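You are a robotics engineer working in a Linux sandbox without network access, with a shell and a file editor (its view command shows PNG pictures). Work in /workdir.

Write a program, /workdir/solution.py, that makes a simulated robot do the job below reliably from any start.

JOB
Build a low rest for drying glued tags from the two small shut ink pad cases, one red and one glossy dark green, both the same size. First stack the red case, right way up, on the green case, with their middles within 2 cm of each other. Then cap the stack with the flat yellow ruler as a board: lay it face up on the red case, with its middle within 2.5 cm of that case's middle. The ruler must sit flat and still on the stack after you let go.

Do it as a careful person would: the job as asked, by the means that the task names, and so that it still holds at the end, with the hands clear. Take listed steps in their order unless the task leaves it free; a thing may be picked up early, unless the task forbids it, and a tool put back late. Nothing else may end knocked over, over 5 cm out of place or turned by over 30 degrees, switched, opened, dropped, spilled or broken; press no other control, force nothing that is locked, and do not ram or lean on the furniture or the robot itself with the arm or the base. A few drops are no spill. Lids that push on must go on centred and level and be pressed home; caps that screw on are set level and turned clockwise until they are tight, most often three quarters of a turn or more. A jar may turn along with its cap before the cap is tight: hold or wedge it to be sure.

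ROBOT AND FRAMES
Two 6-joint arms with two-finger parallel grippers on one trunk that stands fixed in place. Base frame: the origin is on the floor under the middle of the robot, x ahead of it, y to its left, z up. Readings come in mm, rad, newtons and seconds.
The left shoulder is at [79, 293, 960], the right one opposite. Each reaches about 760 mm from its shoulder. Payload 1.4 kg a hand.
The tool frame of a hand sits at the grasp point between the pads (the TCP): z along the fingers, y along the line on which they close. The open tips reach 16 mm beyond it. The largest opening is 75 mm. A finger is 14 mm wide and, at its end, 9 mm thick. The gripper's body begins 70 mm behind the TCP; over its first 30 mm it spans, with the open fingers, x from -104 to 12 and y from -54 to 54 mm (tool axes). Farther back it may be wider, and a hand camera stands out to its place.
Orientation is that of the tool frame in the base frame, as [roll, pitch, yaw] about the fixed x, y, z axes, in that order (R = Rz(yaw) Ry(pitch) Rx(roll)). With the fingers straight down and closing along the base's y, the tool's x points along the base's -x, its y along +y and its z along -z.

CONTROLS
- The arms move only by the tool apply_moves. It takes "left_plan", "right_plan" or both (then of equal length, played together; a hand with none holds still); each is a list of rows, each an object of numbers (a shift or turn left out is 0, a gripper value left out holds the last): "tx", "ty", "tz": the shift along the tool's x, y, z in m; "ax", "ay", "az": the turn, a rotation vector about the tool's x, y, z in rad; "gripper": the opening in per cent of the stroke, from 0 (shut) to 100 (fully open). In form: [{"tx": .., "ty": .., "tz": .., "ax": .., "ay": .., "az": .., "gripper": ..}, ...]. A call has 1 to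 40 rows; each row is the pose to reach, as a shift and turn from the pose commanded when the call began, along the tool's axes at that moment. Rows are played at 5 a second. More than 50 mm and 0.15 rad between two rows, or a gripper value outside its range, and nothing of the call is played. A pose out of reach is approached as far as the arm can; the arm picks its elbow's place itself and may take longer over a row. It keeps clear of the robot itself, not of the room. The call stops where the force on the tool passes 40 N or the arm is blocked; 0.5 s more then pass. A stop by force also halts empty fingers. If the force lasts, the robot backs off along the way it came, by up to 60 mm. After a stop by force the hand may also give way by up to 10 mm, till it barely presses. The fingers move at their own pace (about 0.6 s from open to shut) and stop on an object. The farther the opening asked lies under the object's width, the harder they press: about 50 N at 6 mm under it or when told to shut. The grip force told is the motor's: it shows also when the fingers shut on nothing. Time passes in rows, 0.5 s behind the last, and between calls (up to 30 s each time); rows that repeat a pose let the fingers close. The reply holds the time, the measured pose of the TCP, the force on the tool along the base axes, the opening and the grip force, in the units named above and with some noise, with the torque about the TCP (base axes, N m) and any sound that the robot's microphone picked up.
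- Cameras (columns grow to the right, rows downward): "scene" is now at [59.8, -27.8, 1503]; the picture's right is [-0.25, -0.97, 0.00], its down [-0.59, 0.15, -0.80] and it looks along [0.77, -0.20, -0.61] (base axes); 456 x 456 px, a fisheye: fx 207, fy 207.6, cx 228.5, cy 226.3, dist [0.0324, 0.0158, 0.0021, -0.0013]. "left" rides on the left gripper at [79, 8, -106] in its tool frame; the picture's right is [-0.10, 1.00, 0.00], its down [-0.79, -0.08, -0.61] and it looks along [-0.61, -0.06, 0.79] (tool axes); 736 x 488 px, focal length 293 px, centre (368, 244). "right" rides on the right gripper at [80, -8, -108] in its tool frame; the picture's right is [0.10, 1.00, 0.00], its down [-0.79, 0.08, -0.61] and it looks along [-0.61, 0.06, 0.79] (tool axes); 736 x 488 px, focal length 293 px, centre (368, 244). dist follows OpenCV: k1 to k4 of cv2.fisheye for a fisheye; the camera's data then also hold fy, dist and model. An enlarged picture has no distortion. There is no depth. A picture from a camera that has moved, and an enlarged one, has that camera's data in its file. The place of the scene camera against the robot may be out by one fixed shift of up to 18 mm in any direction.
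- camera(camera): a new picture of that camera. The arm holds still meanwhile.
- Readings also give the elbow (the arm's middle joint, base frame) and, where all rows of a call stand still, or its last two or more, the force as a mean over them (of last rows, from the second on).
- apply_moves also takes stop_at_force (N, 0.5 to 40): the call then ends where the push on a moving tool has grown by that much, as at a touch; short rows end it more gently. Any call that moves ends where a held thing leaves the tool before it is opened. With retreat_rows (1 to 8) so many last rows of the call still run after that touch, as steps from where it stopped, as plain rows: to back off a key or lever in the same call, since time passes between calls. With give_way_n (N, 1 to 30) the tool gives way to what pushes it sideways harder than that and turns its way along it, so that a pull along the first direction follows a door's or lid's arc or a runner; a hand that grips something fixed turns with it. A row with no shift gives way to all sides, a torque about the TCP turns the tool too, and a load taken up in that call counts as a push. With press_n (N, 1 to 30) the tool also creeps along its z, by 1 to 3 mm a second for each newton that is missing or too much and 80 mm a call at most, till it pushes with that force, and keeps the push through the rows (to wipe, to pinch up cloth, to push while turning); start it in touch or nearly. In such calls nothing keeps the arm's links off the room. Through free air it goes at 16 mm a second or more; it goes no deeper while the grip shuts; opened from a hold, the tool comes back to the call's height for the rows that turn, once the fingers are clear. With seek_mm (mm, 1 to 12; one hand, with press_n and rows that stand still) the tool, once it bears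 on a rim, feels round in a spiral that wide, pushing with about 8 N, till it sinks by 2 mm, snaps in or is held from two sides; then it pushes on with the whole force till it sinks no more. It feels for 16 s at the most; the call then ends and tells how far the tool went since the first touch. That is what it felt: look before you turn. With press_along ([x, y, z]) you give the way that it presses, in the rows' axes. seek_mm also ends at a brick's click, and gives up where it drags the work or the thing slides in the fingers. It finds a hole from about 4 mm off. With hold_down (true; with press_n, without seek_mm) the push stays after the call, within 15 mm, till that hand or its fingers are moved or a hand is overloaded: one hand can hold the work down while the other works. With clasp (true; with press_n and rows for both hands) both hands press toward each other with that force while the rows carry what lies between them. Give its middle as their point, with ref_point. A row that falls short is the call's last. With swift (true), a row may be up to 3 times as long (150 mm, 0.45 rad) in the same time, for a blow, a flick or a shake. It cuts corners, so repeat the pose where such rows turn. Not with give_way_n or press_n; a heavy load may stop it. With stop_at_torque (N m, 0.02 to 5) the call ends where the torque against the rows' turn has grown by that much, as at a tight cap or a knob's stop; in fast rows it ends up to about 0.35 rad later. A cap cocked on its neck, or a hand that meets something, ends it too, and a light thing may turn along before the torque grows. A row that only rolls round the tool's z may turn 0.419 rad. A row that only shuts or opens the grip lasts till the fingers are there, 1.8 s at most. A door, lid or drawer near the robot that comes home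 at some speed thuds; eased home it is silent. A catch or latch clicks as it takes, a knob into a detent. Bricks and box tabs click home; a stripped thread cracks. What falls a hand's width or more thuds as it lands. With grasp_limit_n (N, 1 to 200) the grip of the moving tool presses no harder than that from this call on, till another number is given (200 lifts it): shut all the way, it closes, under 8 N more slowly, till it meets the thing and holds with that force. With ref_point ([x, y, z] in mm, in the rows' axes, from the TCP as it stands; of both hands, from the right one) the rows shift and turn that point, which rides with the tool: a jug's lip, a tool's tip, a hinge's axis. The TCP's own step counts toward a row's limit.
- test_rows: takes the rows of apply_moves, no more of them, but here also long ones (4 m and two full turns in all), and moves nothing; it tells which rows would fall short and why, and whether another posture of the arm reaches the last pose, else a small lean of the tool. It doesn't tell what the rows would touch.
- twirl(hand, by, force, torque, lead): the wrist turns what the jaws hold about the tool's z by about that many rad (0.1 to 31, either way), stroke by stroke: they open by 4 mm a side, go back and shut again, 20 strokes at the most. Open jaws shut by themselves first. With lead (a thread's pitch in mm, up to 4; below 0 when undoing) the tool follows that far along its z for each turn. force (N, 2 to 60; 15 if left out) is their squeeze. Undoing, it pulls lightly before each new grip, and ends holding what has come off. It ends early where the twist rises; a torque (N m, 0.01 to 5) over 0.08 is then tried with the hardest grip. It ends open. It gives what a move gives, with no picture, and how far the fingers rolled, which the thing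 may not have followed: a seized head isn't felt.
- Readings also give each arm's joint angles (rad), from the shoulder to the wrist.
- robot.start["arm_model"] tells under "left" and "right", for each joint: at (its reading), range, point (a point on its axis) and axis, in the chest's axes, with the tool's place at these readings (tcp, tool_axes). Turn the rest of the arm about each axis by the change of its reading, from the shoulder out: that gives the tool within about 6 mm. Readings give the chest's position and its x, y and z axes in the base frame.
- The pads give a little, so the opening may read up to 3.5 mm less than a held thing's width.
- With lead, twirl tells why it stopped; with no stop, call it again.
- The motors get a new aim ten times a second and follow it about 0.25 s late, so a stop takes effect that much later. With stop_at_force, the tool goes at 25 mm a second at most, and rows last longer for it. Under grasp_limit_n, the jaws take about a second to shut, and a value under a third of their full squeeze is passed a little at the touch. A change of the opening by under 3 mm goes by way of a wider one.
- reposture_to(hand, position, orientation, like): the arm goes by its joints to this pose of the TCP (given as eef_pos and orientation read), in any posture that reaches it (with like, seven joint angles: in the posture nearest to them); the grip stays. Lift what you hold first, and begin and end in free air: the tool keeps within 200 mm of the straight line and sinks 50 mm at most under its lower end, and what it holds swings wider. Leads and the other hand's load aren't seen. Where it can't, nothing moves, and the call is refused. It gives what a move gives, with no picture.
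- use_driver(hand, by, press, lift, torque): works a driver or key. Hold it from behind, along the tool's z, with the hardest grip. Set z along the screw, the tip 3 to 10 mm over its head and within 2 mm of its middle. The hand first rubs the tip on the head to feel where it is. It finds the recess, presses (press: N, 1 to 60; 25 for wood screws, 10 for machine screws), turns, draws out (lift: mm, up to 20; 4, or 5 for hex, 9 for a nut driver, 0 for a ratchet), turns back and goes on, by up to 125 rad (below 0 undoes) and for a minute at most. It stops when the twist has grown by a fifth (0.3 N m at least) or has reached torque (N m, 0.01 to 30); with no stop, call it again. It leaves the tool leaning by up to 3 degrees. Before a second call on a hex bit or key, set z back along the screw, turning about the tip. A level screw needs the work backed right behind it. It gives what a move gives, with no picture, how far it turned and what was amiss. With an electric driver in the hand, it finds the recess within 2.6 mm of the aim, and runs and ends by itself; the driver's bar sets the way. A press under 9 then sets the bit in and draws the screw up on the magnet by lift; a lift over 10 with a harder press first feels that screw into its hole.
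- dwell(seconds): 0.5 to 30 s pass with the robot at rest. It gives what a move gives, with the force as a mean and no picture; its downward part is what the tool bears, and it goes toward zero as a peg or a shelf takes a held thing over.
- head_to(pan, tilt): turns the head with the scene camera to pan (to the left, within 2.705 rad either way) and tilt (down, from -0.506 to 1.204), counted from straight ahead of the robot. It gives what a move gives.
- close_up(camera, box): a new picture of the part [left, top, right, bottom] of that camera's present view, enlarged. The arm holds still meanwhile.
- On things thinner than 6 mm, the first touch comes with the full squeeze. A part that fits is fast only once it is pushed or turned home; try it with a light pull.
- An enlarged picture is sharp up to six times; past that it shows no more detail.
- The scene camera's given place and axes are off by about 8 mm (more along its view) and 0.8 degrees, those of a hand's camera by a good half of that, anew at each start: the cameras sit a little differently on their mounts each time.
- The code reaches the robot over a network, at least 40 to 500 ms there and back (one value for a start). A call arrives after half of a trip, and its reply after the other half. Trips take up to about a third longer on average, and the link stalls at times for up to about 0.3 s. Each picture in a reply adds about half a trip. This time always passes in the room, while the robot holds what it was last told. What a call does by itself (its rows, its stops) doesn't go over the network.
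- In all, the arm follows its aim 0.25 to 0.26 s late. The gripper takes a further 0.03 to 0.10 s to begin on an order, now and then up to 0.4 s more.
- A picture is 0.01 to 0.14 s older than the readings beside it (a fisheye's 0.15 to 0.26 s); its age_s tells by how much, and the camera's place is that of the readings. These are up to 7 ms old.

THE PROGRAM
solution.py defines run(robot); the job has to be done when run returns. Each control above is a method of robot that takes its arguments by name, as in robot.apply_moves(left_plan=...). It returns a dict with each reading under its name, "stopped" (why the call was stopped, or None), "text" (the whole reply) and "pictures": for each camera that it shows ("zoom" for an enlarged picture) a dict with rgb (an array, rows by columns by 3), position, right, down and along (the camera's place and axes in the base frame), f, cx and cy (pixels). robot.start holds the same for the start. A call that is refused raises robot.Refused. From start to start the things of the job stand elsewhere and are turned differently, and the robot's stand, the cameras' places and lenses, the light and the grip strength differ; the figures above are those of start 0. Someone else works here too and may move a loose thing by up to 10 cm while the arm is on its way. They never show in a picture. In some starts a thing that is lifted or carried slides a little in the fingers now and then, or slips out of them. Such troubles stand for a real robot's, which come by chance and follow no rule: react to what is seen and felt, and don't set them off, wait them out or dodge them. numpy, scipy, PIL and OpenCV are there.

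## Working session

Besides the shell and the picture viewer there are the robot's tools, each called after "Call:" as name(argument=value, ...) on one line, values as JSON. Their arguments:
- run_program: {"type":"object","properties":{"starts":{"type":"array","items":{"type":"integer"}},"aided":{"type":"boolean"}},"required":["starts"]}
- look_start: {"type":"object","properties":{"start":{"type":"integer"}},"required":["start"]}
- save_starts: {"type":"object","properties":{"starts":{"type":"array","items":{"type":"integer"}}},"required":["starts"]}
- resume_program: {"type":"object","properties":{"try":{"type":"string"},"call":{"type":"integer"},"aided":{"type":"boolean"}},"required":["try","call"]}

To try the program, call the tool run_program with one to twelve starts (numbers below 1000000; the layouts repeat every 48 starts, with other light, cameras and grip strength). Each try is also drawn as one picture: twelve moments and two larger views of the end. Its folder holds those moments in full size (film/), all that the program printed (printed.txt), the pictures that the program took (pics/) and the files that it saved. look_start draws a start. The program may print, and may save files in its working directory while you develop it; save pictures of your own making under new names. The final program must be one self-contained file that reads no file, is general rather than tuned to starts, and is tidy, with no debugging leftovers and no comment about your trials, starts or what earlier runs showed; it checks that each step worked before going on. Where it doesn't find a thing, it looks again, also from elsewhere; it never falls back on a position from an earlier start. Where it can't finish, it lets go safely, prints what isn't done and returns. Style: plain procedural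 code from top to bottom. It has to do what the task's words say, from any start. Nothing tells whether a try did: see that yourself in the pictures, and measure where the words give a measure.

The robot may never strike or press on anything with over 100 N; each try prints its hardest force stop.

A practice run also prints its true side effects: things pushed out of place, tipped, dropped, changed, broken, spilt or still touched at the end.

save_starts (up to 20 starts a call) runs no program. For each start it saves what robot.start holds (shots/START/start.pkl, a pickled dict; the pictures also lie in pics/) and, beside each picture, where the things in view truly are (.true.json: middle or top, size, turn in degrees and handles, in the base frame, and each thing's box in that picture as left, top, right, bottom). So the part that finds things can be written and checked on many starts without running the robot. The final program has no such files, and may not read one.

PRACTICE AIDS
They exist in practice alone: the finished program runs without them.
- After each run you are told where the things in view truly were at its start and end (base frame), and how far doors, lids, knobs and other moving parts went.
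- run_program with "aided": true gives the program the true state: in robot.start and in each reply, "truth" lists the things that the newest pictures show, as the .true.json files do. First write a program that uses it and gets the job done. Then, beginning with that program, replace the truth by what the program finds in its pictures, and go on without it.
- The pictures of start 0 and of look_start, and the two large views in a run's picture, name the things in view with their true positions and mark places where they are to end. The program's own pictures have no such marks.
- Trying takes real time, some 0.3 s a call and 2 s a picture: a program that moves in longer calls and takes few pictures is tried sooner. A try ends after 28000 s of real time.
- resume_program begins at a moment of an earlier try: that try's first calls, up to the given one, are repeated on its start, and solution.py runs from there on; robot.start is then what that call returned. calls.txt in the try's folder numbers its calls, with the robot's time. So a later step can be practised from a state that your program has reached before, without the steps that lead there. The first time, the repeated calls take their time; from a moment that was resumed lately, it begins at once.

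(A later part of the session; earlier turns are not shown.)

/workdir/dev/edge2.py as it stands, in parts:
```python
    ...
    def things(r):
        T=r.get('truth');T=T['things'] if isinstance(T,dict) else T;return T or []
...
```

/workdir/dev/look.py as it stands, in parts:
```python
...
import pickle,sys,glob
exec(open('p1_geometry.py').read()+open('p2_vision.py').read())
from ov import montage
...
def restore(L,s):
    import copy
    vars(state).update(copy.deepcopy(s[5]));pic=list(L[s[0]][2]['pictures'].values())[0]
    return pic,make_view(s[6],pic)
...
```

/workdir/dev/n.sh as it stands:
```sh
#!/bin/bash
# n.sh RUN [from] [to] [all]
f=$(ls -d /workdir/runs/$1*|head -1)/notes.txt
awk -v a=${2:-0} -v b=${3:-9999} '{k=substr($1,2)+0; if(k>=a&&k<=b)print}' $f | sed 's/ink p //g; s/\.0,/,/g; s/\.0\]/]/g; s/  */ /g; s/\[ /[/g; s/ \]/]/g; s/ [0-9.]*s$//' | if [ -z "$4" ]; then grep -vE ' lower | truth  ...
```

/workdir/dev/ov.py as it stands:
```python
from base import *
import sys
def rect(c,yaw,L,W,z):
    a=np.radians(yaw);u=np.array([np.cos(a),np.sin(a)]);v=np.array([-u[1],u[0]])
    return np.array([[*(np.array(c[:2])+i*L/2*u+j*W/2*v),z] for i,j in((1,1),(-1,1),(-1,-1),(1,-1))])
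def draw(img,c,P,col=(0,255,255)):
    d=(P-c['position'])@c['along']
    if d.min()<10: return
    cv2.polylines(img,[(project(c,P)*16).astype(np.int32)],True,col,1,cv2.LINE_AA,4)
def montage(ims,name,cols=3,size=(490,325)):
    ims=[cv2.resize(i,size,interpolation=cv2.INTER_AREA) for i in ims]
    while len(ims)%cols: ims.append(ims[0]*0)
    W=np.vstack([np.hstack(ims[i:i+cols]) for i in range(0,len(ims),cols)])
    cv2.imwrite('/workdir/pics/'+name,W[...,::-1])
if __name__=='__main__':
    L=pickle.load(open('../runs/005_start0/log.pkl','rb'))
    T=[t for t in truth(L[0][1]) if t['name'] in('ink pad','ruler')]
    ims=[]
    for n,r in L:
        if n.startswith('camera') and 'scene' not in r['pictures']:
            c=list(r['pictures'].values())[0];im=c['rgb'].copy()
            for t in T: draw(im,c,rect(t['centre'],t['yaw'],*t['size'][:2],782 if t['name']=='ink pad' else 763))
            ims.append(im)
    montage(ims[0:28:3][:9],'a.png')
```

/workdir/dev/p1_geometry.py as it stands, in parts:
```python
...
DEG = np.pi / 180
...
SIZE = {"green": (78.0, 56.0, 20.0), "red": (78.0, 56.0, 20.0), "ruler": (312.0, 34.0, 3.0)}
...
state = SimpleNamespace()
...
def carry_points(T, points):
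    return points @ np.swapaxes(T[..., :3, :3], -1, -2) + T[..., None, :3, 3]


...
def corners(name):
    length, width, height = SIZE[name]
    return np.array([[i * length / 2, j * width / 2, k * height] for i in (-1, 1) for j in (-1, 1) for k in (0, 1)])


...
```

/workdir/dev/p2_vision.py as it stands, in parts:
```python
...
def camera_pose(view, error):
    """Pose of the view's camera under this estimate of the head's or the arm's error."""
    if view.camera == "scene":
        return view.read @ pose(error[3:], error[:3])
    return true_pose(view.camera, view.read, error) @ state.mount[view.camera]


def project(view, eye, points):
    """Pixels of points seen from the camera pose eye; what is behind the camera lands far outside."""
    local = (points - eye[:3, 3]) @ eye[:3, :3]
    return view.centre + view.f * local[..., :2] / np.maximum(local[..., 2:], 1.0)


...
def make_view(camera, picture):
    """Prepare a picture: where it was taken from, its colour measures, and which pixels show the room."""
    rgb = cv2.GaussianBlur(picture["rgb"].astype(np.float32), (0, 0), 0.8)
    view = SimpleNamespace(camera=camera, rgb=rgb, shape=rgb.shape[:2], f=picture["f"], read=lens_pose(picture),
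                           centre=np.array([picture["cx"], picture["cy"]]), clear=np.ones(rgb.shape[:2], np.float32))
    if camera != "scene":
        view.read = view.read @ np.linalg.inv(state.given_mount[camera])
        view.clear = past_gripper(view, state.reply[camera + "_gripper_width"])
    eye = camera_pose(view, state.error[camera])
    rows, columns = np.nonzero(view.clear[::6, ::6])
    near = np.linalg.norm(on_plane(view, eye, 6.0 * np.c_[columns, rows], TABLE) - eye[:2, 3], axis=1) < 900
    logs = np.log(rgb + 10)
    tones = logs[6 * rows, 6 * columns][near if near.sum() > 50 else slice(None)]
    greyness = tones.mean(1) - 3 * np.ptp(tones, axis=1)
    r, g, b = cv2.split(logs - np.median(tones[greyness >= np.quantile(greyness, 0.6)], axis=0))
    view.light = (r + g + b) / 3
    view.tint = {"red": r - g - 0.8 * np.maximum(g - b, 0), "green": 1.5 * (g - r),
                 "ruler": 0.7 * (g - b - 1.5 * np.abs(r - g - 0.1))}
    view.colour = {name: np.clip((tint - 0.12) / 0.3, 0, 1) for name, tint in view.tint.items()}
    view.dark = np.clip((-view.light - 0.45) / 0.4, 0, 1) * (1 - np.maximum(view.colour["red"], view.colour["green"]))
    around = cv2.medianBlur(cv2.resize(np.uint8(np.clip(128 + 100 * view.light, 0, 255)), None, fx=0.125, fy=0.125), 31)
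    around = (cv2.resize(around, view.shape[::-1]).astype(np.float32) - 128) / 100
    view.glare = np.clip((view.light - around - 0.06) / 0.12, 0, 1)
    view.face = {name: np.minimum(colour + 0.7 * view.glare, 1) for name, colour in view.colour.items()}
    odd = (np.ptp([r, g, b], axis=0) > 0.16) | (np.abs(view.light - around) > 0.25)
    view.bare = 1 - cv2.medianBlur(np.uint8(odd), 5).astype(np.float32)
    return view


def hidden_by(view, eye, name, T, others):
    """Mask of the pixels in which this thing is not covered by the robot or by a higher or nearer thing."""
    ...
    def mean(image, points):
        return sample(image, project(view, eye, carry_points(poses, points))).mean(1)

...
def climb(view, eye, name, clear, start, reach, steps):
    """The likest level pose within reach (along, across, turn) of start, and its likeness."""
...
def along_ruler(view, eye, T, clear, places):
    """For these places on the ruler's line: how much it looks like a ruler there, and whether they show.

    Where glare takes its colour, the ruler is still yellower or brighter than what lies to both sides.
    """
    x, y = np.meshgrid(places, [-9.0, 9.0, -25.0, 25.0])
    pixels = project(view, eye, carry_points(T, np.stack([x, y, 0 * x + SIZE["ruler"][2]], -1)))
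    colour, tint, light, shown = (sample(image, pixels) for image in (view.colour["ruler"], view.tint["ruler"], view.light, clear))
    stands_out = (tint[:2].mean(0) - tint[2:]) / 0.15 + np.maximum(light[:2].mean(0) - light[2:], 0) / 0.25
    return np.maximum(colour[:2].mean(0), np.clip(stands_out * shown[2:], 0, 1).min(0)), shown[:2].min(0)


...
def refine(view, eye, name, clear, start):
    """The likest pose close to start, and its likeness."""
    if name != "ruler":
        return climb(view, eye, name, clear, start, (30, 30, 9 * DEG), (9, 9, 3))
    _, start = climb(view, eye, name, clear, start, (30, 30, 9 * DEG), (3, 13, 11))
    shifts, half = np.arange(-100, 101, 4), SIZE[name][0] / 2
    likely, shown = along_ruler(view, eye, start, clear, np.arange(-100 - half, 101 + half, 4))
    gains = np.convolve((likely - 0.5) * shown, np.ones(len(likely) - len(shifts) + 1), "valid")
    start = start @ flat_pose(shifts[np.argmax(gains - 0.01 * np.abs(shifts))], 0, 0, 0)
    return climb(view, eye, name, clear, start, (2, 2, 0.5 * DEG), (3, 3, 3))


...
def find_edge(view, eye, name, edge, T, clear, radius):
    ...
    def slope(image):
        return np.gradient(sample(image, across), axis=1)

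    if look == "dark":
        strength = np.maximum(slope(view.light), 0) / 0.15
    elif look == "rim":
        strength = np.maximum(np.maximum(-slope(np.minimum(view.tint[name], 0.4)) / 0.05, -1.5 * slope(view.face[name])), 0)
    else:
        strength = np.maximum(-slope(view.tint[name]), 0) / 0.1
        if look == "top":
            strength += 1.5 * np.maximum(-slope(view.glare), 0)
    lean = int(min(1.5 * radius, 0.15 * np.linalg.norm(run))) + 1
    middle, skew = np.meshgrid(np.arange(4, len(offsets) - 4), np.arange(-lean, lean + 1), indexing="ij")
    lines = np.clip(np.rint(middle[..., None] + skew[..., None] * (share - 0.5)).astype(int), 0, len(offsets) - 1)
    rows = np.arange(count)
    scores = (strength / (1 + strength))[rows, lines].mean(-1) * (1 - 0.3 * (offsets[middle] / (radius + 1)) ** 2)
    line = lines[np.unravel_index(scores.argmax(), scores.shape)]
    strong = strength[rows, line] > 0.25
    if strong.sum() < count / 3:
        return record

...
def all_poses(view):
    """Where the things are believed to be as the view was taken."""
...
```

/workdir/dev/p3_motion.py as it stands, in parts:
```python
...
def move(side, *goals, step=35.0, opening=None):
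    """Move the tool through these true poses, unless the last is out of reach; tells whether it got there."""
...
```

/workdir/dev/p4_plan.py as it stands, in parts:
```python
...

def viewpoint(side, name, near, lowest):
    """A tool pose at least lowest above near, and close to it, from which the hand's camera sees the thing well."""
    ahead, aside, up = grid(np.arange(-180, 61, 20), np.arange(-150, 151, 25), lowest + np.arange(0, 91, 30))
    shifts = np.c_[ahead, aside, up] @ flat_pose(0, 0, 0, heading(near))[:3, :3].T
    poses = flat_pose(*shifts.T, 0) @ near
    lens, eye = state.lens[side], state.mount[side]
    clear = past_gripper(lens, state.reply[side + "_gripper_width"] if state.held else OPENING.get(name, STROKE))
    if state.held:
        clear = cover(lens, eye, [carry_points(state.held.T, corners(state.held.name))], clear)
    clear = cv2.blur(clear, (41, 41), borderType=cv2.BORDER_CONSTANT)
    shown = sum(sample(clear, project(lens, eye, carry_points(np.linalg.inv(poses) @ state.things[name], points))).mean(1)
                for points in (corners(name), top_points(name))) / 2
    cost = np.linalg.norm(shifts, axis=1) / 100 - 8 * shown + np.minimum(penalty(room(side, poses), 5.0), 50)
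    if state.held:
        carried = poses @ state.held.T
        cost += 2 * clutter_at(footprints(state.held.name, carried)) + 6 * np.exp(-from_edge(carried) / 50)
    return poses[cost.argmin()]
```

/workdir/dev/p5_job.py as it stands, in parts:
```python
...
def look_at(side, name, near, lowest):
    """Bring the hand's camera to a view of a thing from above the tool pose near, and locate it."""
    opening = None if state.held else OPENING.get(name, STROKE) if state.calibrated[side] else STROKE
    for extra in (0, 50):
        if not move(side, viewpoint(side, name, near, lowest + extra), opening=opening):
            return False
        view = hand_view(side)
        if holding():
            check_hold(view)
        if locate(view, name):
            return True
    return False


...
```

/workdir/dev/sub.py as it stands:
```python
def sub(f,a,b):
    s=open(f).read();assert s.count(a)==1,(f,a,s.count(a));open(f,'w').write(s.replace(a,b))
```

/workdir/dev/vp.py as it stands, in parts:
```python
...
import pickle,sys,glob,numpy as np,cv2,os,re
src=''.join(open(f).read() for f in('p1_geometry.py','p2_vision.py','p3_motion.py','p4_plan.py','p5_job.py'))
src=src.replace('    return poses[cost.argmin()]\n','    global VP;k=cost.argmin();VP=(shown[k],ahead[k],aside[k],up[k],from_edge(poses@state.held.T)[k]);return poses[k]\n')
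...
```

View /workdir/pics/b.png

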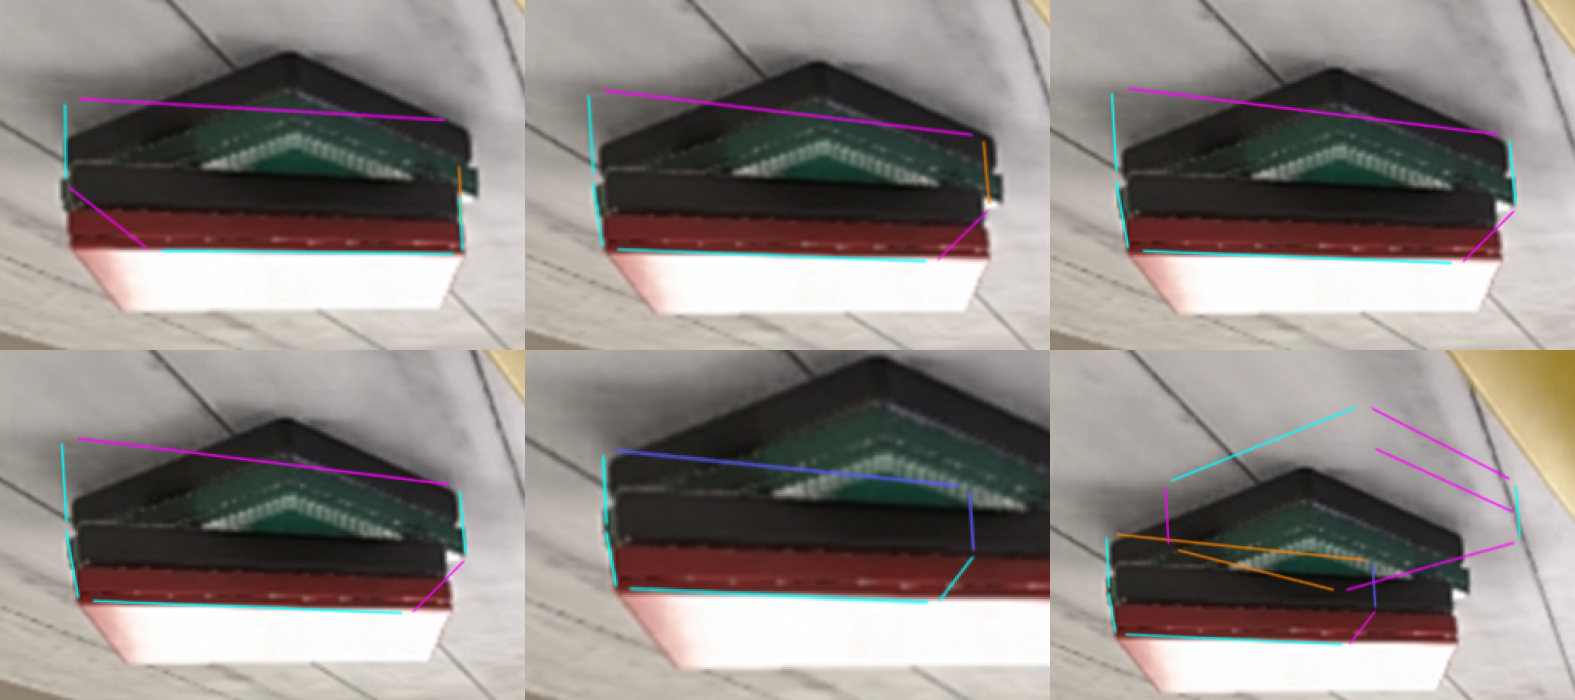

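View /workdir/pics/a.png

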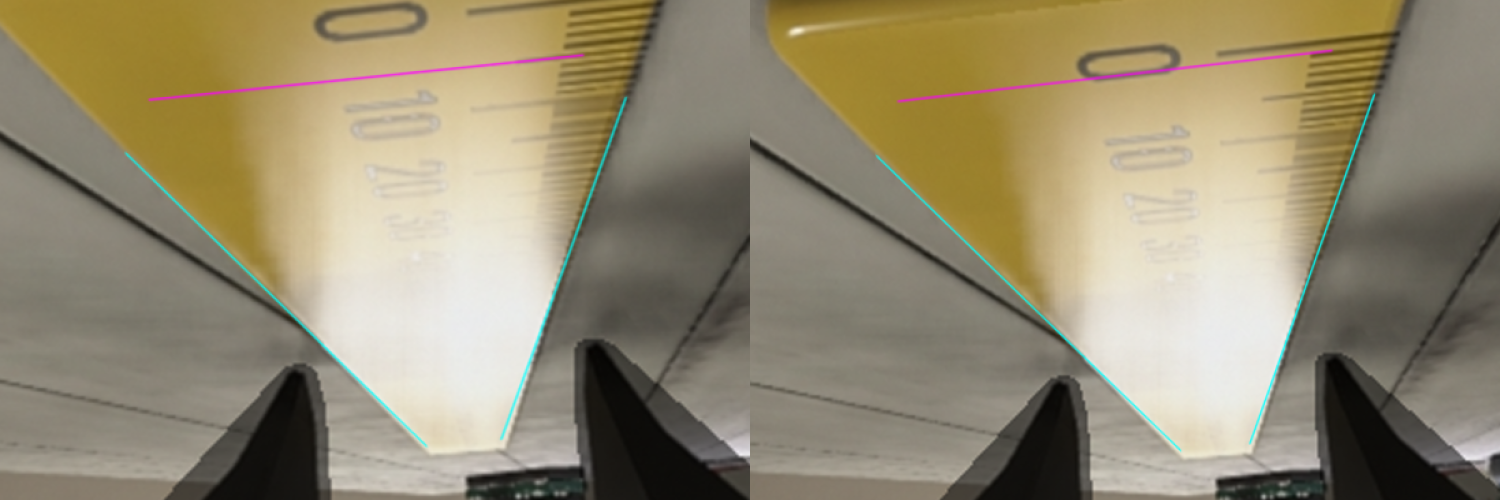

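```bash
cd /workdir/dev; sed -n 118,140p p2_vision.py; cat > t1.py <<'E'
import sys
sys.argv=['x']
from look import *
d=glob.glob('../runs/024_start147*')[0];L=pickle.load(open(d+'/log.pkl','rb'));S=pickle.load(open(d+'/snap.pkl','rb'))
s=[s for s in S if s[0]==187 and s[1]=='red'][0]
pic,v=restore(L,s);eye=camera_pose(v,state.error['left']);print(state.error['left'][:4]/DEG,state.error['left'][4:],eye[:3,3],state.things['red'][:3,3])
others=all_poses(v);T=others.pop('red');cl=hidden_by(v,eye,'red',T,others)
im=pic['rgb'].copy()
for n,q in state.things.items():
    cv2.polylines(im,[cv2.convexHull(project(v,eye,carry_points(q,corners(n))).astype(np.int32))],True,(0,255,255),1)
print(climb(v,eye,'red',cl,T,(60,60,9*DEG),(21,21,3)))
f=(np.dstack([v.face['red'],v.glare,v.dark])*255*cl[...,None]).astype(np.uint8)
cv2.imwrite('../pics/a.png',np.hstack([im,f])[...,::-1])
E
OMP_NUM_THREADS=1 python t1.py
```

```text
    def mean(image, points):
        return sample(image, project(view, eye, carry_points(poses, points))).mean(1)

    score = mean(face, top_points(name))
    towards = np.einsum("nij,ni->nj", poses[:, :3, :3], eye[:3, 3] - poses[:, :3, 3])
    walls, shown = 0, 1e-6
    for normal, along, distance, half in sides(name):
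        line = normal * distance + np.linspace(3 - half, half - 3, 2 + int(half / 12))[:, None] * along
        facing = np.maximum(towards @ normal - distance, 0) * half
        score -= 0.2 * np.where(facing > 0, mean(solid, line + 5 * normal), mean(solid, line + 4 * normal + SIZE[name][2] * UP))
        if name != "ruler":
            past_ends = normal * distance + np.outer([-half - 5, half + 5], along) + 5 * UP
            walls += facing * (0.6 * mean(dark, line + 5 * UP) + 0.4 * mean(colour, line + 16 * UP) - 0.2 * mean(dark, past_ends))
            shown += facing
    return score if name == "ruler" else (score + walls / shown) / 2


def climb(view, eye, name, clear, start, reach, steps):
    """The likest level pose within reach (along, across, turn) of start, and its likeness."""
    best, reach = start, np.array(reach, float)
    for _ in range(3):
        along, across, turn = grid(*map(np.linspace, -reach, reach, steps))
[0.2 1.4 1.7 0.9] [32.2 -3.1 -2.1] [592.4 187.5 871.8] [711.4 -53.5 780. ]
(np.float64(0.664521694932842), array([[  0.9,  -0.4,   0. , 708.9],
       [  0.4,   0.9,   0. , -75.7],
       [  0. ,   0. ,   1. , 780. ],
       [  0. ,   0. ,   0. ,   1. ]]))
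```

View /workdir/pics/a.png

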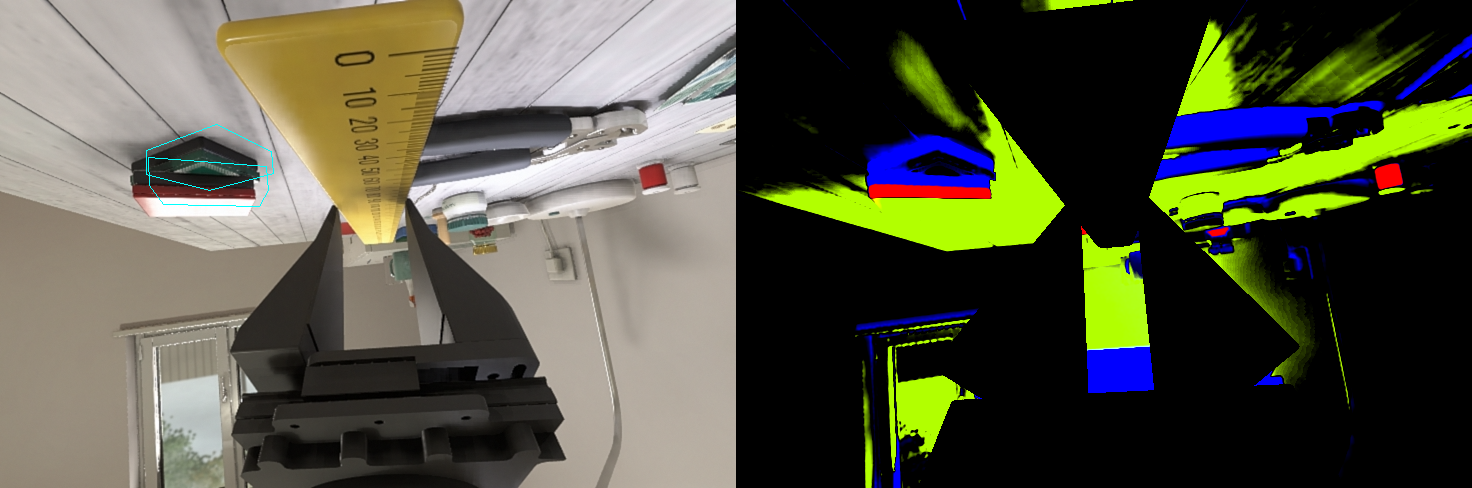

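```bash
cd /workdir/dev; cp p2_vision.py p2_old.py; python - <<'E'
from sub import sub
sub('p2_vision.py','''    else:
        strength = np.maximum(-slope(view.tint[name]), 0) / 0.1
        if look == "top":
            strength += 1.5 * np.maximum(-slope(view.glare), 0)
''','''    elif look == "top":
        strength = np.maximum(-slope(np.maximum(view.tint[name], view.blinding)), 0) / 0.1 + 1.5 * np.maximum(-slope(view.glare), 0)
    else:
        strength = np.maximum(-slope(view.tint[name]), 0) / 0.1
''')
sub('p2_vision.py','''    view.face = {''','''    view.blinding = np.clip((rgb.min(-1) - 235) / 15, -9, 1)
    view.face = {''') if 'view.face = {' in open('p2_vision.py').read() else sub('p1_geometry.py','''    view.face = {''','''    view.blinding = np.clip((rgb.min(-1) - 235) / 15, -9, 1)
    view.face = {''')
E
OMP_NUM_THREADS=1 python look.py 024_start147 187 red | cut -c1-200
```

```text
fit [1.5 1.8 1.2 3. ] [30.3 -6.1  0. ]
   red [717.6 -63.  780. ] 24.4 3 4 like 0.50 merit 0.82 [0.28999999165534973, 0.8799999952316284] top[0.1 2. ] dar[-5.7 -5.5] top[-0.9  3.1] top[-0.7 -0.2] dar[ 0.  -0.8] dar:no
fit [1.2 1.9 1.3 2.7] [33.8 -7.  -4.1]
   red [710.2 -54.5 780. ] 26.2 3 3 like 0.58 merit 0.94 [0.2800000011920929, 0.8799999952316284] top[ 0.1 -0.3] dar[-2.7 -2.8] top[ 0.7 -0.7] top[-0.2  0.1] dar[-1.3 -2.1] dar[-3.6 -1.6]
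fit [1.1 1.8 1.  2.7] [34.3 -9.  -4.1]
   red [710.8 -55.3 780. ] 26.1 4 4 like 0.59 merit 0.94 [0.2800000011920929, 0.8799999952316284] top[0.5 0.3] dar[-3.3 -1.7] top[ 0.8 -0.8] top[-0.3 -0.3] dar[-0.7 -1.5] dar[-3.4 -1.5]
   green [709.1 -49.2 760. ] 76.0 3 3 like 0.28 merit 0.96 [0.3499999940395355, 0.9200000166893005] col[-0.5 -1.5] dar[1.7 0.7] dar[-0.1 -0. ] top:- top:- dar:- dar:-
locate True
```

View /workdir/pics/a.png

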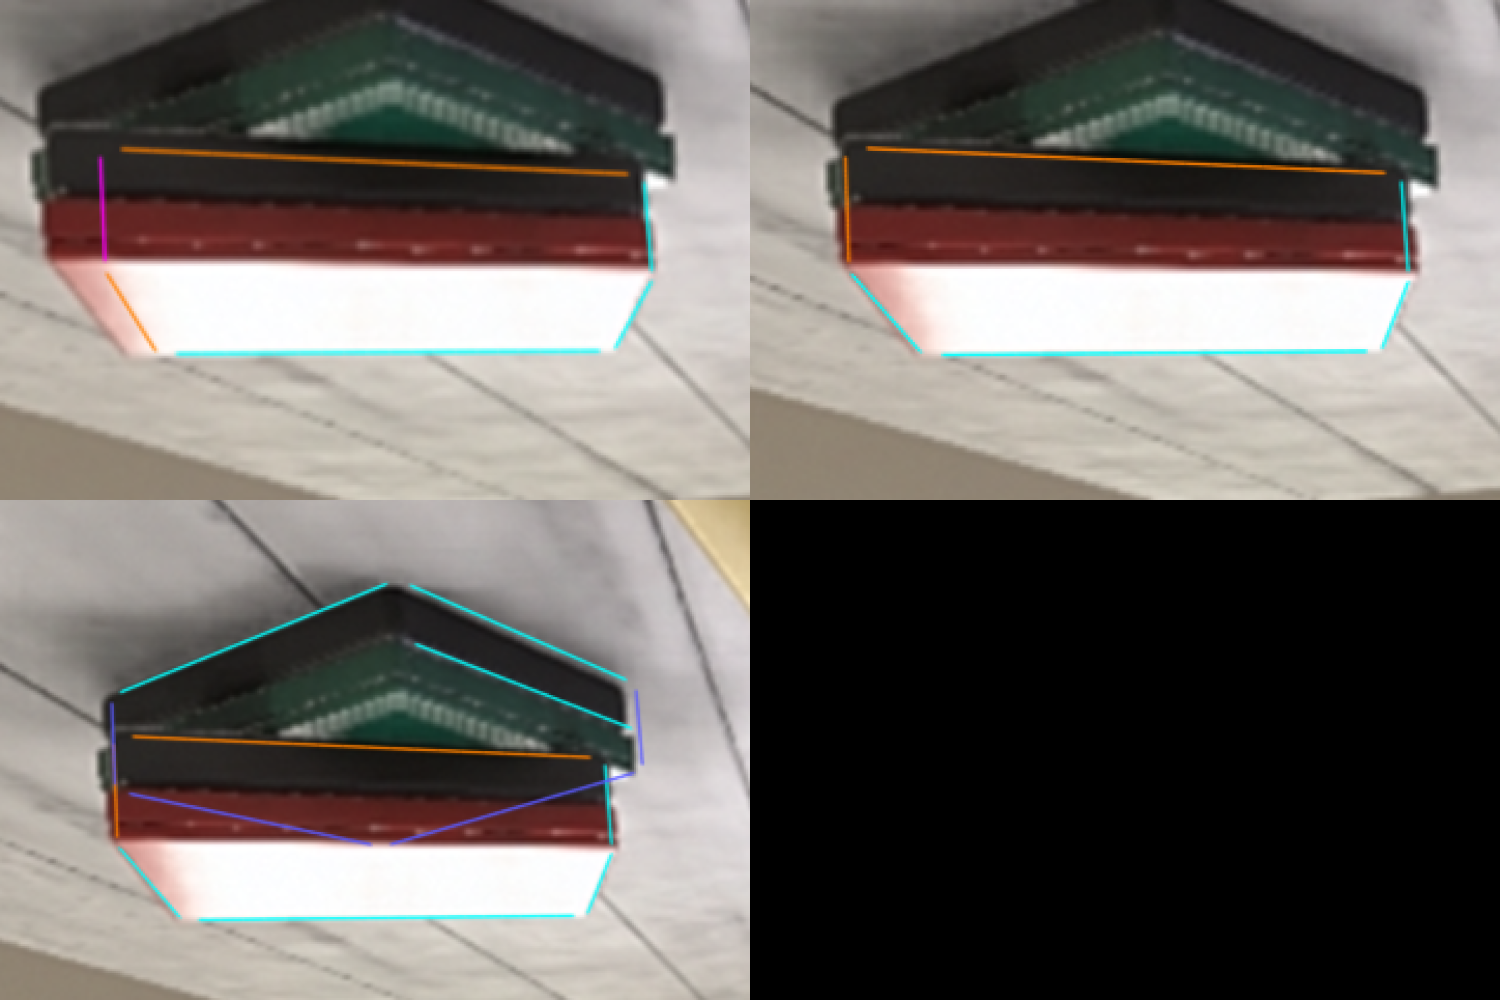

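```bash
cd /workdir/dev; python - <<'E'
from sub import sub
sub('p2_vision.py','''    return np.maximum(colour[:2].mean(0), np.clip(stands_out * shown[2:], 0, 1).min(0)), shown[:2].min(0)
''','''    resolved = np.minimum(np.linalg.norm(np.gradient(pixels[0], axis=0), axis=1), 1)
    return np.maximum(colour[:2].mean(0), np.clip(stands_out * shown[2:], 0, 1).min(0)), shown[:2].min(0) * resolved
''')
sub('p2_vision.py','and whether they show.','and how well they show.')
E
export OMP_NUM_THREADS=1; python look.py 024_start147 139 ruler | cut -c1-200;  python look.py 024_start147 157 ruler | cut -c1-200; python look.py 024_start147 163 ruler | cut -c1-200; N=60 ./n.sh 024_start147 0 124 | grep -v ' hold '
```

```text
fit [0.1 0.8 1.6 0.5] [23.   5.9 -2.4]
   ruler [405.8 267.  760. ] 127.6 2 3 like 0.18 merit 0.00 0 rim:no rim[-0.4  0.3] rim[-0.1  0.1]
fit [0.2 0.5 1.5 0.9] [23.9  1.4 -2.3]
   ruler [405.5 267.6 760. ] 127.6 3 3 like 0.20 merit 0.00 0 rim:no rim[-0.3  0.3] rim[-0.1  0.1]
locate False
fit [0.2 1.  1.9 0.7] [23.3  6.6 -2.5]
   ruler [405.9 267.  760. ] 127.6 2 3 like 0.19 merit 0.00 0 rim:no rim[-0.2  0.3] rim[-0.2  0.4]
fit [0.2 0.9 2.  0.6] [22.7  7.  -2.9]
   ruler [405.6 266.7 760. ] 127.4 2 3 like 0.21 merit 0.00 0 rim:no rim[-0.2  0.1] rim[0.5 0.2]
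locate False
fit [0.2 1.  2.3 0.8] [21.8  6.6 -4. ]
   ruler [407.1 268.  760. ] 127.9 2 3 like 0.30 merit 0.00 0 rim:no rim[ 0.4 -0.6] rim[0.1 0.1]
fit [0.2 0.9 2.3 0.8] [21.6  6.4 -4.3]
   ruler [407.2 268.1 760. ] 127.9 2 3 like 0.30 merit 0.00 0 rim:no rim[ 0.5 -0.7] rim[ 0.6 -1.1]
fit [0.1 1.1 2.2 0.8] [22.3  6.9 -3.5]
   ruler [407.  267.9 760. ] 128.1 2 3 like 0.30 merit 0.00 0 rim:no rim[ 0.3 -0.2] rim[ 0.3 -1.7]
locate False
[6] face scene 0.16510372 1.00
[6] look scene ruler True [408.1 268.5 760.] 128
[7] look scene red True [563.5 40.7 760.] 80
[8] look scene green True [712.7 -51.5 760.] 76
[8] SURVEY [] gaps [175.4, 275.7]
[8] plan right cost 2.3 tilt 50 back 13 final True goal [712.7 -51.5 780.] 21
[10] look right red True [563.7 40.9 760.] 80 moved [0.2 -0.2] 0.2
[12] look right red True [564.2 40. 760.] 80 moved [-0.7 -0.7] -0.0
[12] plan right cost 1.4 tilt 50 back 4 final True goal [711.5 -53.1 780.] 26
[14] look right red True [563. 41.2 760.] 80 moved [0.9 1.4] 0.1
[24] look right red True [563.9 40.5 760.] 80 moved [-0.5 -1.] -0.0
[24] down False True [0.8 -1.3 -0.5] [1.1 -1. -0.5]
[25] width 55.20
[30] STOPPED stopped in row 4 (right hand): the held thing left the tool; the commanded pose is now the measured one
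[30] AIM RESET 59.35 False
[30] LOST 0.00
[41] face scene 0.16778858 1.00
[41] look scene ruler True [408.6 268.6 760.] 128 moved [0.7 0.4] 0.3
[42] look scene red True [559.3 29.5 760.] 80
[42] SURVEY [] gaps [173.4, 282.6]
[42] plan right cost 1.5 tilt 50 back 4 final True goal [712.5 -51.8 780.] 26
[45] look right red True [559.1 30. 760.] 81 moved [0.5 0.3] 0.3
[45] plan right cost 1.4 tilt 50 back 4 final True goal [710.9 -51.2 780.] 26
[47] look right red True [559.2 30. 760.] 81 moved [-0. -0.1] -0.1
[58] look right red True [559.8 30.2 760.] 81 moved [0.3 -0.6] 0.0
[58] down False True [1.3 0.9 0.6] [-1.2 -1.2 0.4]
[59] width 55.30
[65] plan right cost 0.3 tilt 50 back 7 final True goal [710.7 -52.1 780.] 26
[67] look right green True [710.9 -52.5 760.] 76 moved [-0.3 -0.3] 0.2
[67] plan right cost 0.1 tilt 51 back 6 final True goal [710.9 -52.5 780.] 26
[69] look right green True [710.4 -52.7 760.] 76 moved [-0.3 0.4] 0.2
[78] down True [-2.5 -0.7 -0.5]
[87] look right red True [711.8 -53.2 780.] 26 moved [-2.2 -0.4] 0.2
[92] face scene 0.16662647 1.00
[92] look scene ruler True [407.9 268.3 760.] 128 moved [0.5 -0.2] 0.1
[93] look scene red True [711.7 -53.7 780.] 26 moved [-0.4 -0.4] 0.1
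[93] SURVEY [] gaps [1.7, 442.7]
[93] plan left cost 2.8 tilt 50 back 60 final True goal [711.7 -53.7 800.] 151
[95] face left 0.15119174 0.98
[95] look left ruler True [406.9 268.4 760.] 128 moved [0.8 0.8] 0.2
[97] look left ruler False
[99] look left ruler False
[104] face scene 0.16594854 1.00
[104] look scene ruler True [407. 268. 760.] 128 moved [-0.5 0.2] -0.2
[105] look scene red True [711.1 -53.5 780.] 26 moved [-0.4 0.4] 0.0
[105] SURVEY [] gaps [1.6, 442.5]
[105] plan left cost 2.2 tilt 47 back 60 final True goal [711.1 -53.5 800.] 151
[107] look left ruler False
[109] look left ruler False
[114] face scene 0.16885734 1.00
[114] look scene ruler True [407.1 267.8 760.] 128 moved [-0.2 0.] -0.0
[115] look scene red True [711.3 -53.4 780.] 26 moved [0.2 0.] -0.0
[115] SURVEY [] gaps [1.5, 442.4]
[115] plan left cost 2.2 tilt 47 back 60 final True goal [711.3 -53.4 800.] 151
```

```bash
cd /workdir/dev; cat > t1.py <<'E'
import sys
K=[int(a) for a in sys.argv[1:]]
sys.argv=['x']
from look import *
d=glob.glob('../runs/024_start147*')[0];L=pickle.load(open(d+'/log.pkl','rb'));S=pickle.load(open(d+'/snap.pkl','rb'))
ims=[]
for k in K:
    s=[s for s in S if s[0]==k and s[1]=='ruler'][0]
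    pic,v=restore(L,s);eye=camera_pose(v,state.error['left']);print(k,state.error['left'][:4]/DEG,state.error['left'][4:],eye[:3,3],state.things['ruler'][:3,3])
    others=all_poses(v);T=others.pop('ruler');cl=hidden_by(v,eye,'ruler',T,others)
    im=pic['rgb'].copy()
    sc,R=refine(v,eye,'ruler',cl,T);print(sc,(np.linalg.inv(T)@R)[:3,3])
    for q,c in((T,(0,255,255)),(R,(255,0,255))): cv2.polylines(im,[cv2.convexHull(project(v,eye,carry_points(q,corners('ruler'))).astype(np.int32))],True,c,1)
    ims.append(im)
montage(ims,'a.png',2,(736,488))
E
OMP_NUM_THREADS=1 python t1.py 95 97 107 139 157 163; grep -m1 truth ../runs/024_start147*/notes.txt
```

```text
95 [0. 0. 0. 0.] [0. 0. 0.] [ 270.3  386.6 1007.9] [407.9 268.3 760. ]
0.8768511544111984 [18.  15.5  0. ]
97 [-0.1 -0.9  0.4  0.8] [17.1 -2.2 -4.1] [264.5 495.5 864.6] [406.9 268.4 760. ]
0.43724988576109164 [39.8 -2.7  0. ]
107 [-0.1 -0.9  0.4  0.8] [17.1 -2.2 -4.1] [266.3 495.3 865.3] [407. 268. 760.]
0.44008031094975053 [40.1 -3.1  0. ]
139 [0.1 0.7 1.9 0.5] [22.3  7.1 -3.2] [284.6 433.4 786.5] [405.8 267.  760. ]
0.4329532633781433 [20.2  1.9  0. ]
157 [0.1 1.  2.1 0.6] [22.9  7.4 -3.3] [285.  432.2 793.3] [405.6 266.8 760. ]
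0.39112653510975676 [48.   1.3  0. ]
163 [0.1 1.  2.1 0.6] [22.9  7.4 -3.3] [267.2 496.3 863.8] [405.6 266.8 760. ]
0.5401908615899857 [15.3 -2.2  0. ]
[10]    truth ink p [532.0, 43.0, 768.0] -100.0 0 | ink p [679.0, -49.0, 768.0] -104.0 0 | ruler [378.0, 271.0, 761.0] -52.0 0
```

View /workdir/pics/a.png

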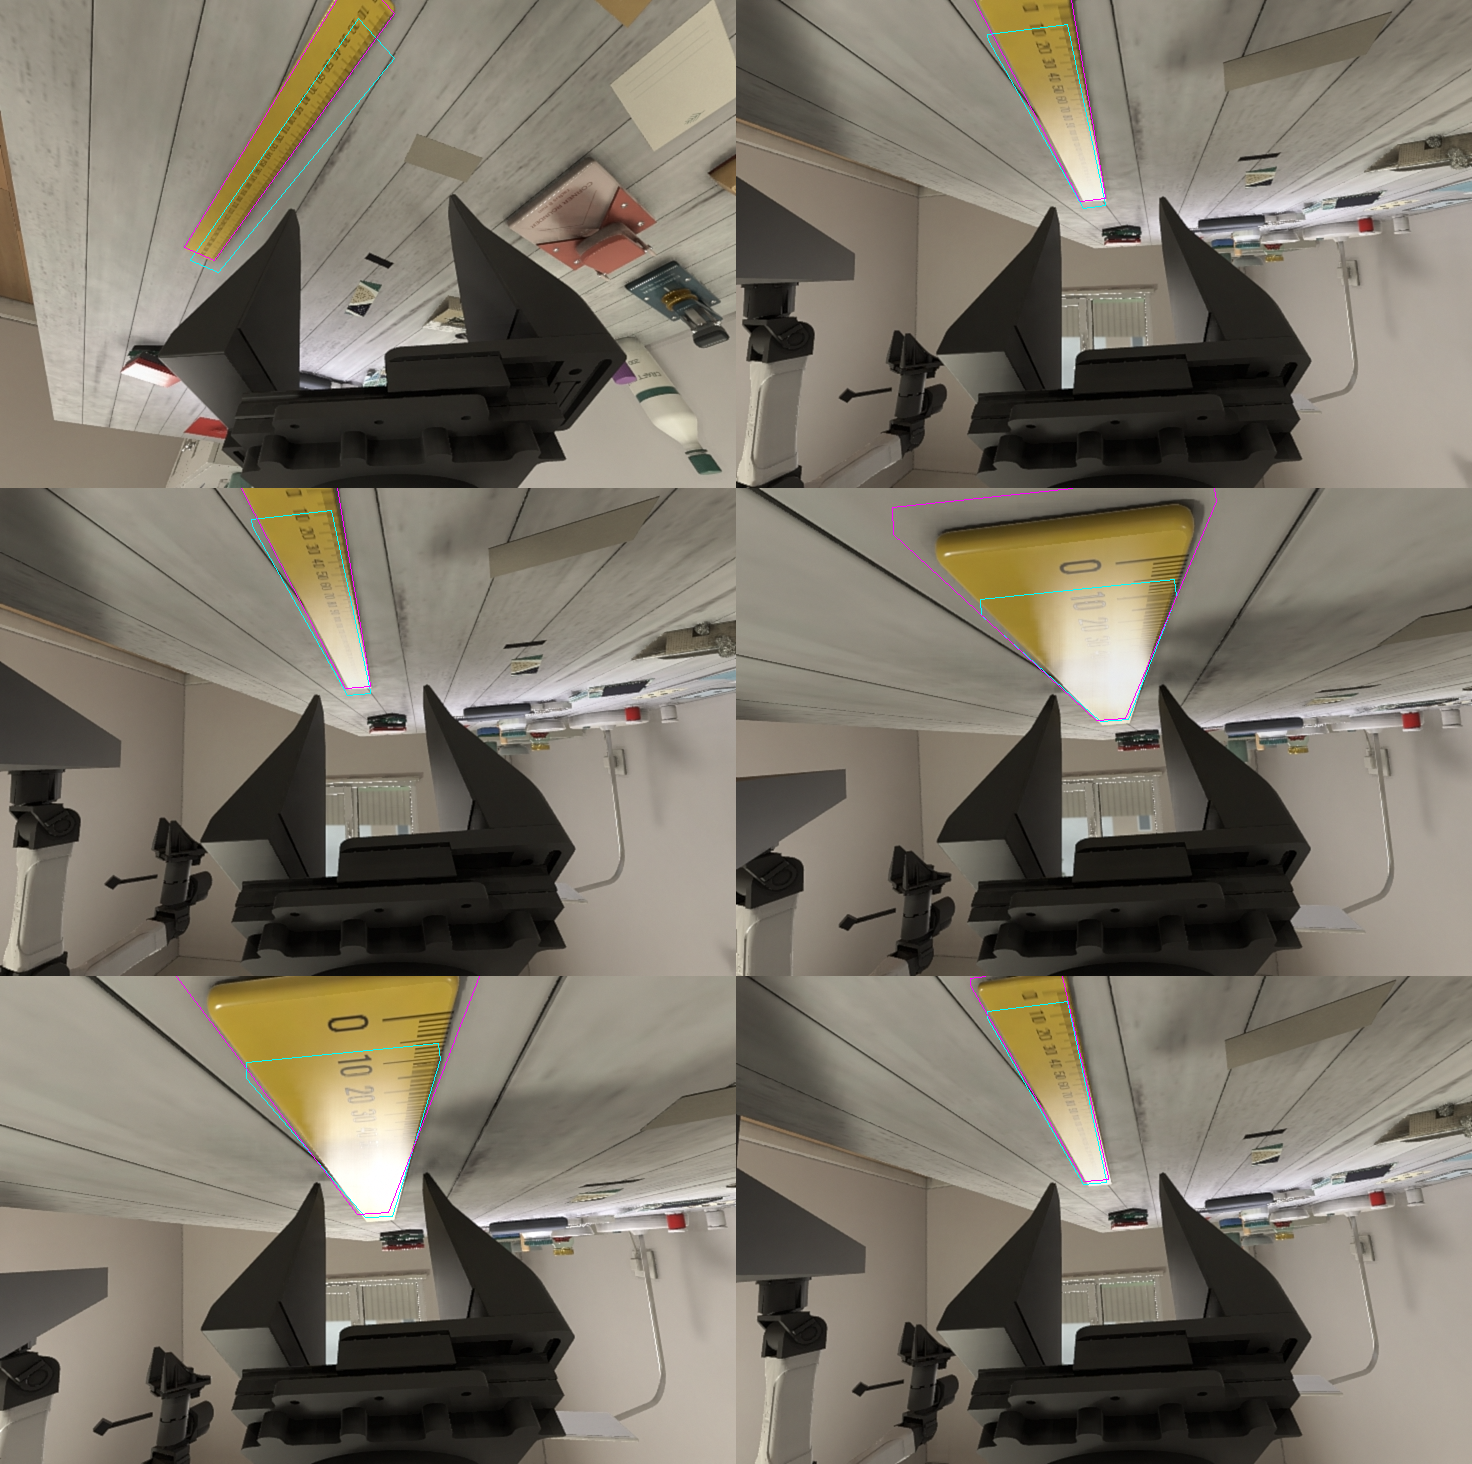

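```bash
cd /workdir/dev; python - <<'E'
from sub import sub
sub('p2_vision.py','''    shifts, half = np.arange(-100, 101, 4), SIZE[name][0] / 2
    likely, shown = along_ruler(view, eye, start, clear, np.arange(-100 - half, 101 + half, 4))
''','''    shifts, half = np.arange(-100, 101, 2), SIZE[name][0] / 2
    likely, shown = along_ruler(view, eye, start, clear, np.arange(-100 - half, 101 + half, 2))
''')
sub('p2_vision.py','gains - 0.01 * np.abs(shifts)','gains - 0.02 * np.abs(shifts)')
sub('p2_vision.py','start, (2, 2, 0.5 * DEG), (3, 3, 3))','start, (0, 2, 0.5 * DEG), (2, 3, 3))')
sub('p2_vision.py','np.minimum(np.linalg.norm(np.gradient(pixels[0], axis=0), axis=1), 1)','np.minimum(2 * np.linalg.norm(np.gradient(pixels[0], axis=0), axis=1), 1)')
sub('p4_plan.py','''def viewpoint(side, name, near, lowest):
    """A tool pose at least lowest above near, and close to it, from which the hand's camera sees the thing well."""''','''def viewpoint(side, name, near, lowest, margin):
    """A tool pose at least lowest above near, and close to it, from which the hand's camera sees the thing well.

    If it can be, margin pixels round the thing are in sight too.
    """''')
sub('p4_plan.py','cv2.blur(clear, (41, 41),','cv2.blur(clear, (2 * margin + 1,) * 2,')
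sub('p5_job.py','''    for extra in (0, 50):
        if not move(side, viewpoint(side, name, near, lowest + extra), opening=opening):''','''    for extra, margin in ((0, 20 if state.sighted[side] else 60), (50, 70)):
        if not move(side, viewpoint(side, name, near, lowest + extra, margin), opening=opening):''')
E
export OMP_NUM_THREADS=1; for k in 97 139 157 163; do python look.py 024_start147 $k ruler | cut -c1-200; done; cat vp.py | head -40; time python reg.py 023 024 | cut -c1-150
```

```text
fit [-0.  -0.1  2.   0.6] [14.8  8.9 -2.9]
   ruler [407.9 269.3 760. ] 128.2 2 3 like 0.28 merit 0.00 0 rim:no rim[ 0.5 -0.2] rim[0.4 0.4]
fit [-0.  -0.   2.   0.6] [14.9  8.9 -2.8]
   ruler [407.9 269.3 760. ] 128.2 2 3 like 0.28 merit 0.00 0 rim:no rim[ 0.5 -0.2] rim[0.4 0.4]
fit [-0.  -0.   1.9  0.6] [15.3  8.3 -2.4]
   ruler [407.9 269.2 760. ] 128.3 2 3 like 0.28 merit 0.00 0 rim:no rim[ 0.4 -0.2] rim[ 1.3 -2.1]
locate False
fit [0.1 0.8 1.6 0.5] [23.   5.9 -2.4]
   ruler [405.8 267.  760. ] 127.6 2 3 like 0.18 merit 0.00 0 rim:no rim[-0.4  0.3] rim[-0.1  0.1]
fit [0.1 0.9 1.4 0.8] [31.5 -5.  -1.9]
   ruler [404.5 269.4 760. ] 127.7 3 3 like 0.41 merit 0.85 [0.41999998688697815, 0.699999988079071] rim[-0.1  0.1] rim[-0.4  0.3] rim[0.  0.1]
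fit [0.  1.4 0.8 0.8] [33.9 -5.  -1.5]
   ruler [404.5 269.2 760. ] 127.6 3 3 like 0.40 merit 0.86 [0.41999998688697815, 0.7099999785423279] rim[-0.2  0.3] rim[ 0.3 -0.1] rim[ 0.1 -0. ]
   green [710.8 -52.2 760. ] 76.1 1 1 like 0.14 merit 0.00 0 col:- dar:- dar[0.2 0.1] dar:- dar:-
   red [711.4 -53.5 780. ] 26.3 0 0 like 0.50 merit 0.00 0 dar[2.6 2.8] col:- dar:- dar:- dar:-
fit [0.1 1.  1.4 0.8] [31.7 -5.2 -2. ]
   ruler [404.4 269.4 760. ] 127.6 3 3 like 0.41 merit 0.85 [0.41999998688697815, 0.699999988079071] rim[-0.1  0.1] rim[-0.2  0.3] rim[-0.3  0.2]
locate True
fit [0.2 1.  1.9 0.7] [23.3  6.6 -2.5]
   ruler [405.9 267.  760. ] 127.6 2 3 like 0.19 merit 0.00 0 rim:no rim[-0.2  0.3] rim[-0.2  0.4]
fit [0.1 1.  1.9 0.7] [23.4  6.5 -2.4]
   ruler [405.9 267.1 760. ] 127.7 2 3 like 0.18 merit 0.00 0 rim:no rim[-0.2  0.4] rim[ 0.  -0.2]
locate False
fit [0.2 1.  2.3 0.8] [21.8  6.6 -4. ]
   ruler [407.1 268.  760. ] 127.9 2 3 like 0.30 merit 0.00 0 rim:no rim[ 0.4 -0.6] rim[0.1 0.1]
fit [0.1 1.3 2.3 0.8] [30.  -1.3 -3.7]
   ruler [405.6 269.7 760. ] 128.0 3 3 like 0.53 merit 0.90 [0.5799999833106995, 0.800000011920929] rim[ 0.4 -0.6] rim[ 0.1 -0.4] rim[0.  0.3]
fit [-0.3  1.6  1.   0.4] [32.3 -0.7 -2.3]
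   ruler [404.1 270.7 760. ] 128.2 3 3 like 0.51 merit 0.89 [0.5699999928474426, 0.7900000214576721] rim[ 0.4 -0.6] rim[ 1.2 -0.5] rim[ 0.7 -0.4]
   green [711.7 -52.9 760. ] 76.2 2 2 like 0.12 merit 0.00 [0.03999999910593033, 0.6499999761581421] col:- dar[0.  0.1] dar[ 0.3 -0. ] top:- top:- dar:- dar:-
   red [711.4 -53.5 780. ] 26.3 0 0 like 0.48 merit 0.00 0 dar[0.2 1.4] col:- dar:- dar:- dar:-
fit [0.1 1.1 2.2 0.8] [22.6  7.  -3.3]
   ruler [407.  267.9 760. ] 128.1 2 3 like 0.30 merit 0.00 [0.5699999928474426, 0.7900000214576721] rim:no rim[ 0.2 -0.1] rim[ 0.3 -0.9]
locate False
# offline: viewpoints for the support while holding
import pickle,sys,glob,numpy as np,cv2,os,re
src=''.join(open(f).read() for f in('p1_geometry.py','p2_vision.py','p3_motion.py','p4_plan.py','p5_job.py'))
src=src.replace('    return poses[cost.argmin()]\n','    global VP;k=cost.argmin();VP=(shown[k],ahead[k],aside[k],up[k],from_edge(poses@state.held.T)[k]);return poses[k]\n')
for a in os.environ.get('SUB','').split('||'):
    if a: o,n=a.split('=>');assert o in src,o;src=src.replace(o,n)
def note(*a):pass
exec(src)
rows=[]
for d in [d for a in sys.argv[1:] for d in sorted(glob.glob(f'../runs/{a}*'))]:
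    L=pickle.load(open(d+'/log.pkl','rb'));S=pickle.load(open(d+'/snap.pkl','rb'));done=set()
    for s in S:
        b=s[5];h=b['held']
        if h and s[1] in('green','red') and s[6]!='scene' and h.name not in done:
            done.add(h.name)
            class R: start=L[0][2]
            begin(R);vars(state).update(b)
            k=max(i for i in range(s[0]) if L[i][0]=='head_to' and L[i][1]['pan']==0);state.wide=make_view('scene',L[k+2][2]['pictures']['zoom'])
            if not hasattr(h,'origin'): h.origin=np.eye(4)*2000
            plan=choose(h.name,s[1],[h.side])
            if not plan.final: continue
            viewpoint(h.side,s[1],plan.goal@plan.grip,45 if s[1]=='green' else 35)
            rows.append((d[9:].replace('_start','.'),h.name,h.side[0],from_edge(plan.goal[None])[0])+VP)
for nm in('red','ruler'):
    r=[x for x in rows if x[1]==nm];A=np.array([x[3:] for x in r])
    print(nm,len(r),'shown min/10%%/med %.2f %.2f %.2f'%tuple(np.quantile(A[:,1],[0,.1,.5])),'edge min/10%%/med %.0f %.0f %.0f'%tuple(np.quantile(A[:,5],[0,.1,.5])),'shift med %.0f up %.0f'%(np.median(np.linalg.norm(A[:,2:4],axis=1)),A[:,4].mean()))
    if os.environ.get('V'):
        for x in r:
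            if x[4]<.8 or x[8]<70: print('  %s %s %s g%.0f shown %.2f ahead %d aside %d up %d edge %.0f'%x)
023_start101: 30 looks, 0 failed
023_start105: 31 looks, 2 failed
  61 left ruler was False now False 
  80 left held was False now False inhand [80.1 -0.  14.1] pitch -49.9 yaw -0.0 roll -0.0
023_start113: 46 looks, 2 failed
  92 left red was False now False 
  94 left red was False now False 
  146 left red was False now True
023_start114: 52 looks, 1 failed
  44 right green was True now True  diff [ 9.6 11.5  2.7] [-0.3 -0.  90.8]
  50 right green was True now False
023_start116: 30 looks, 0 failed
023_start119: 29 looks, 1 failed
  87 right red was False now False
023_start125: 41 looks, 1 failed
  136 right red was False now False
023_start97: 44 looks, 1 failed
  85 left red was True now True  diff [ 31.9 -12.7  12.4] [ -2.3   1.6 -89.4]
  118 scene red was True now False
024_start113: 36 looks, 2 failed
  82 left ruler was False now False 
  84 left ruler was False now False
024_start114: 79 looks, 6 failed
  34 right green was False now True 
  62 scene green was True now True  diff [-23.5  -0.2  -0.4] [-0.1  0.  -0.7]
  164 scene green was False now True 
  165 scene green was False now True 
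  166 scene green was False now False 
  167 scene green was False now True 
  168 scene green was False now True 
  169 scene green was False now False 
  173 scene green was False now True 
  174 scene green was False now True 
  175 scene green was False now False 
  176 scene green was False now False 
  177 scene green was False now True 
  178 scene green was False now True 
  179 scene green was False now False 
  180 scene green was False now False 
  184 scene green was True now True  diff [-22.7  -3.5  -6.9] [-0.   0.2 -1.3]
024_start116: 30 looks, 0 failed
024_start146: 31 looks, 1 failed
  14 right red was False now False
024_start147: 80 looks, 11 failed
  97 left ruler was False now False 
  99 left ruler was False now False 
  107 left ruler was False now False 
  109 left ruler was False now False 
  117 left ruler was False now False 
  119 left ruler was False now False 
  127 left ruler was True now False 
  139 left ruler was False now True 
  157 left ruler was False now False 
  163 left ruler was False now False 
  187 left red was True now True  diff [ 7.5 78.  34.5] [-2.3 -0.2  9.3]
  216 scene red was False now False 
  309 right red was False now False
024_start154: 41 looks, 0 failed
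024_start160: 29 looks, 1 failed
  85 right red was False now False
024_start97: 37 looks, 2 failed
  83 left ruler was False now False 
  85 left ruler was False now False
real	2m23.655s
user	4m26.959s
sys	0m3.004s
```

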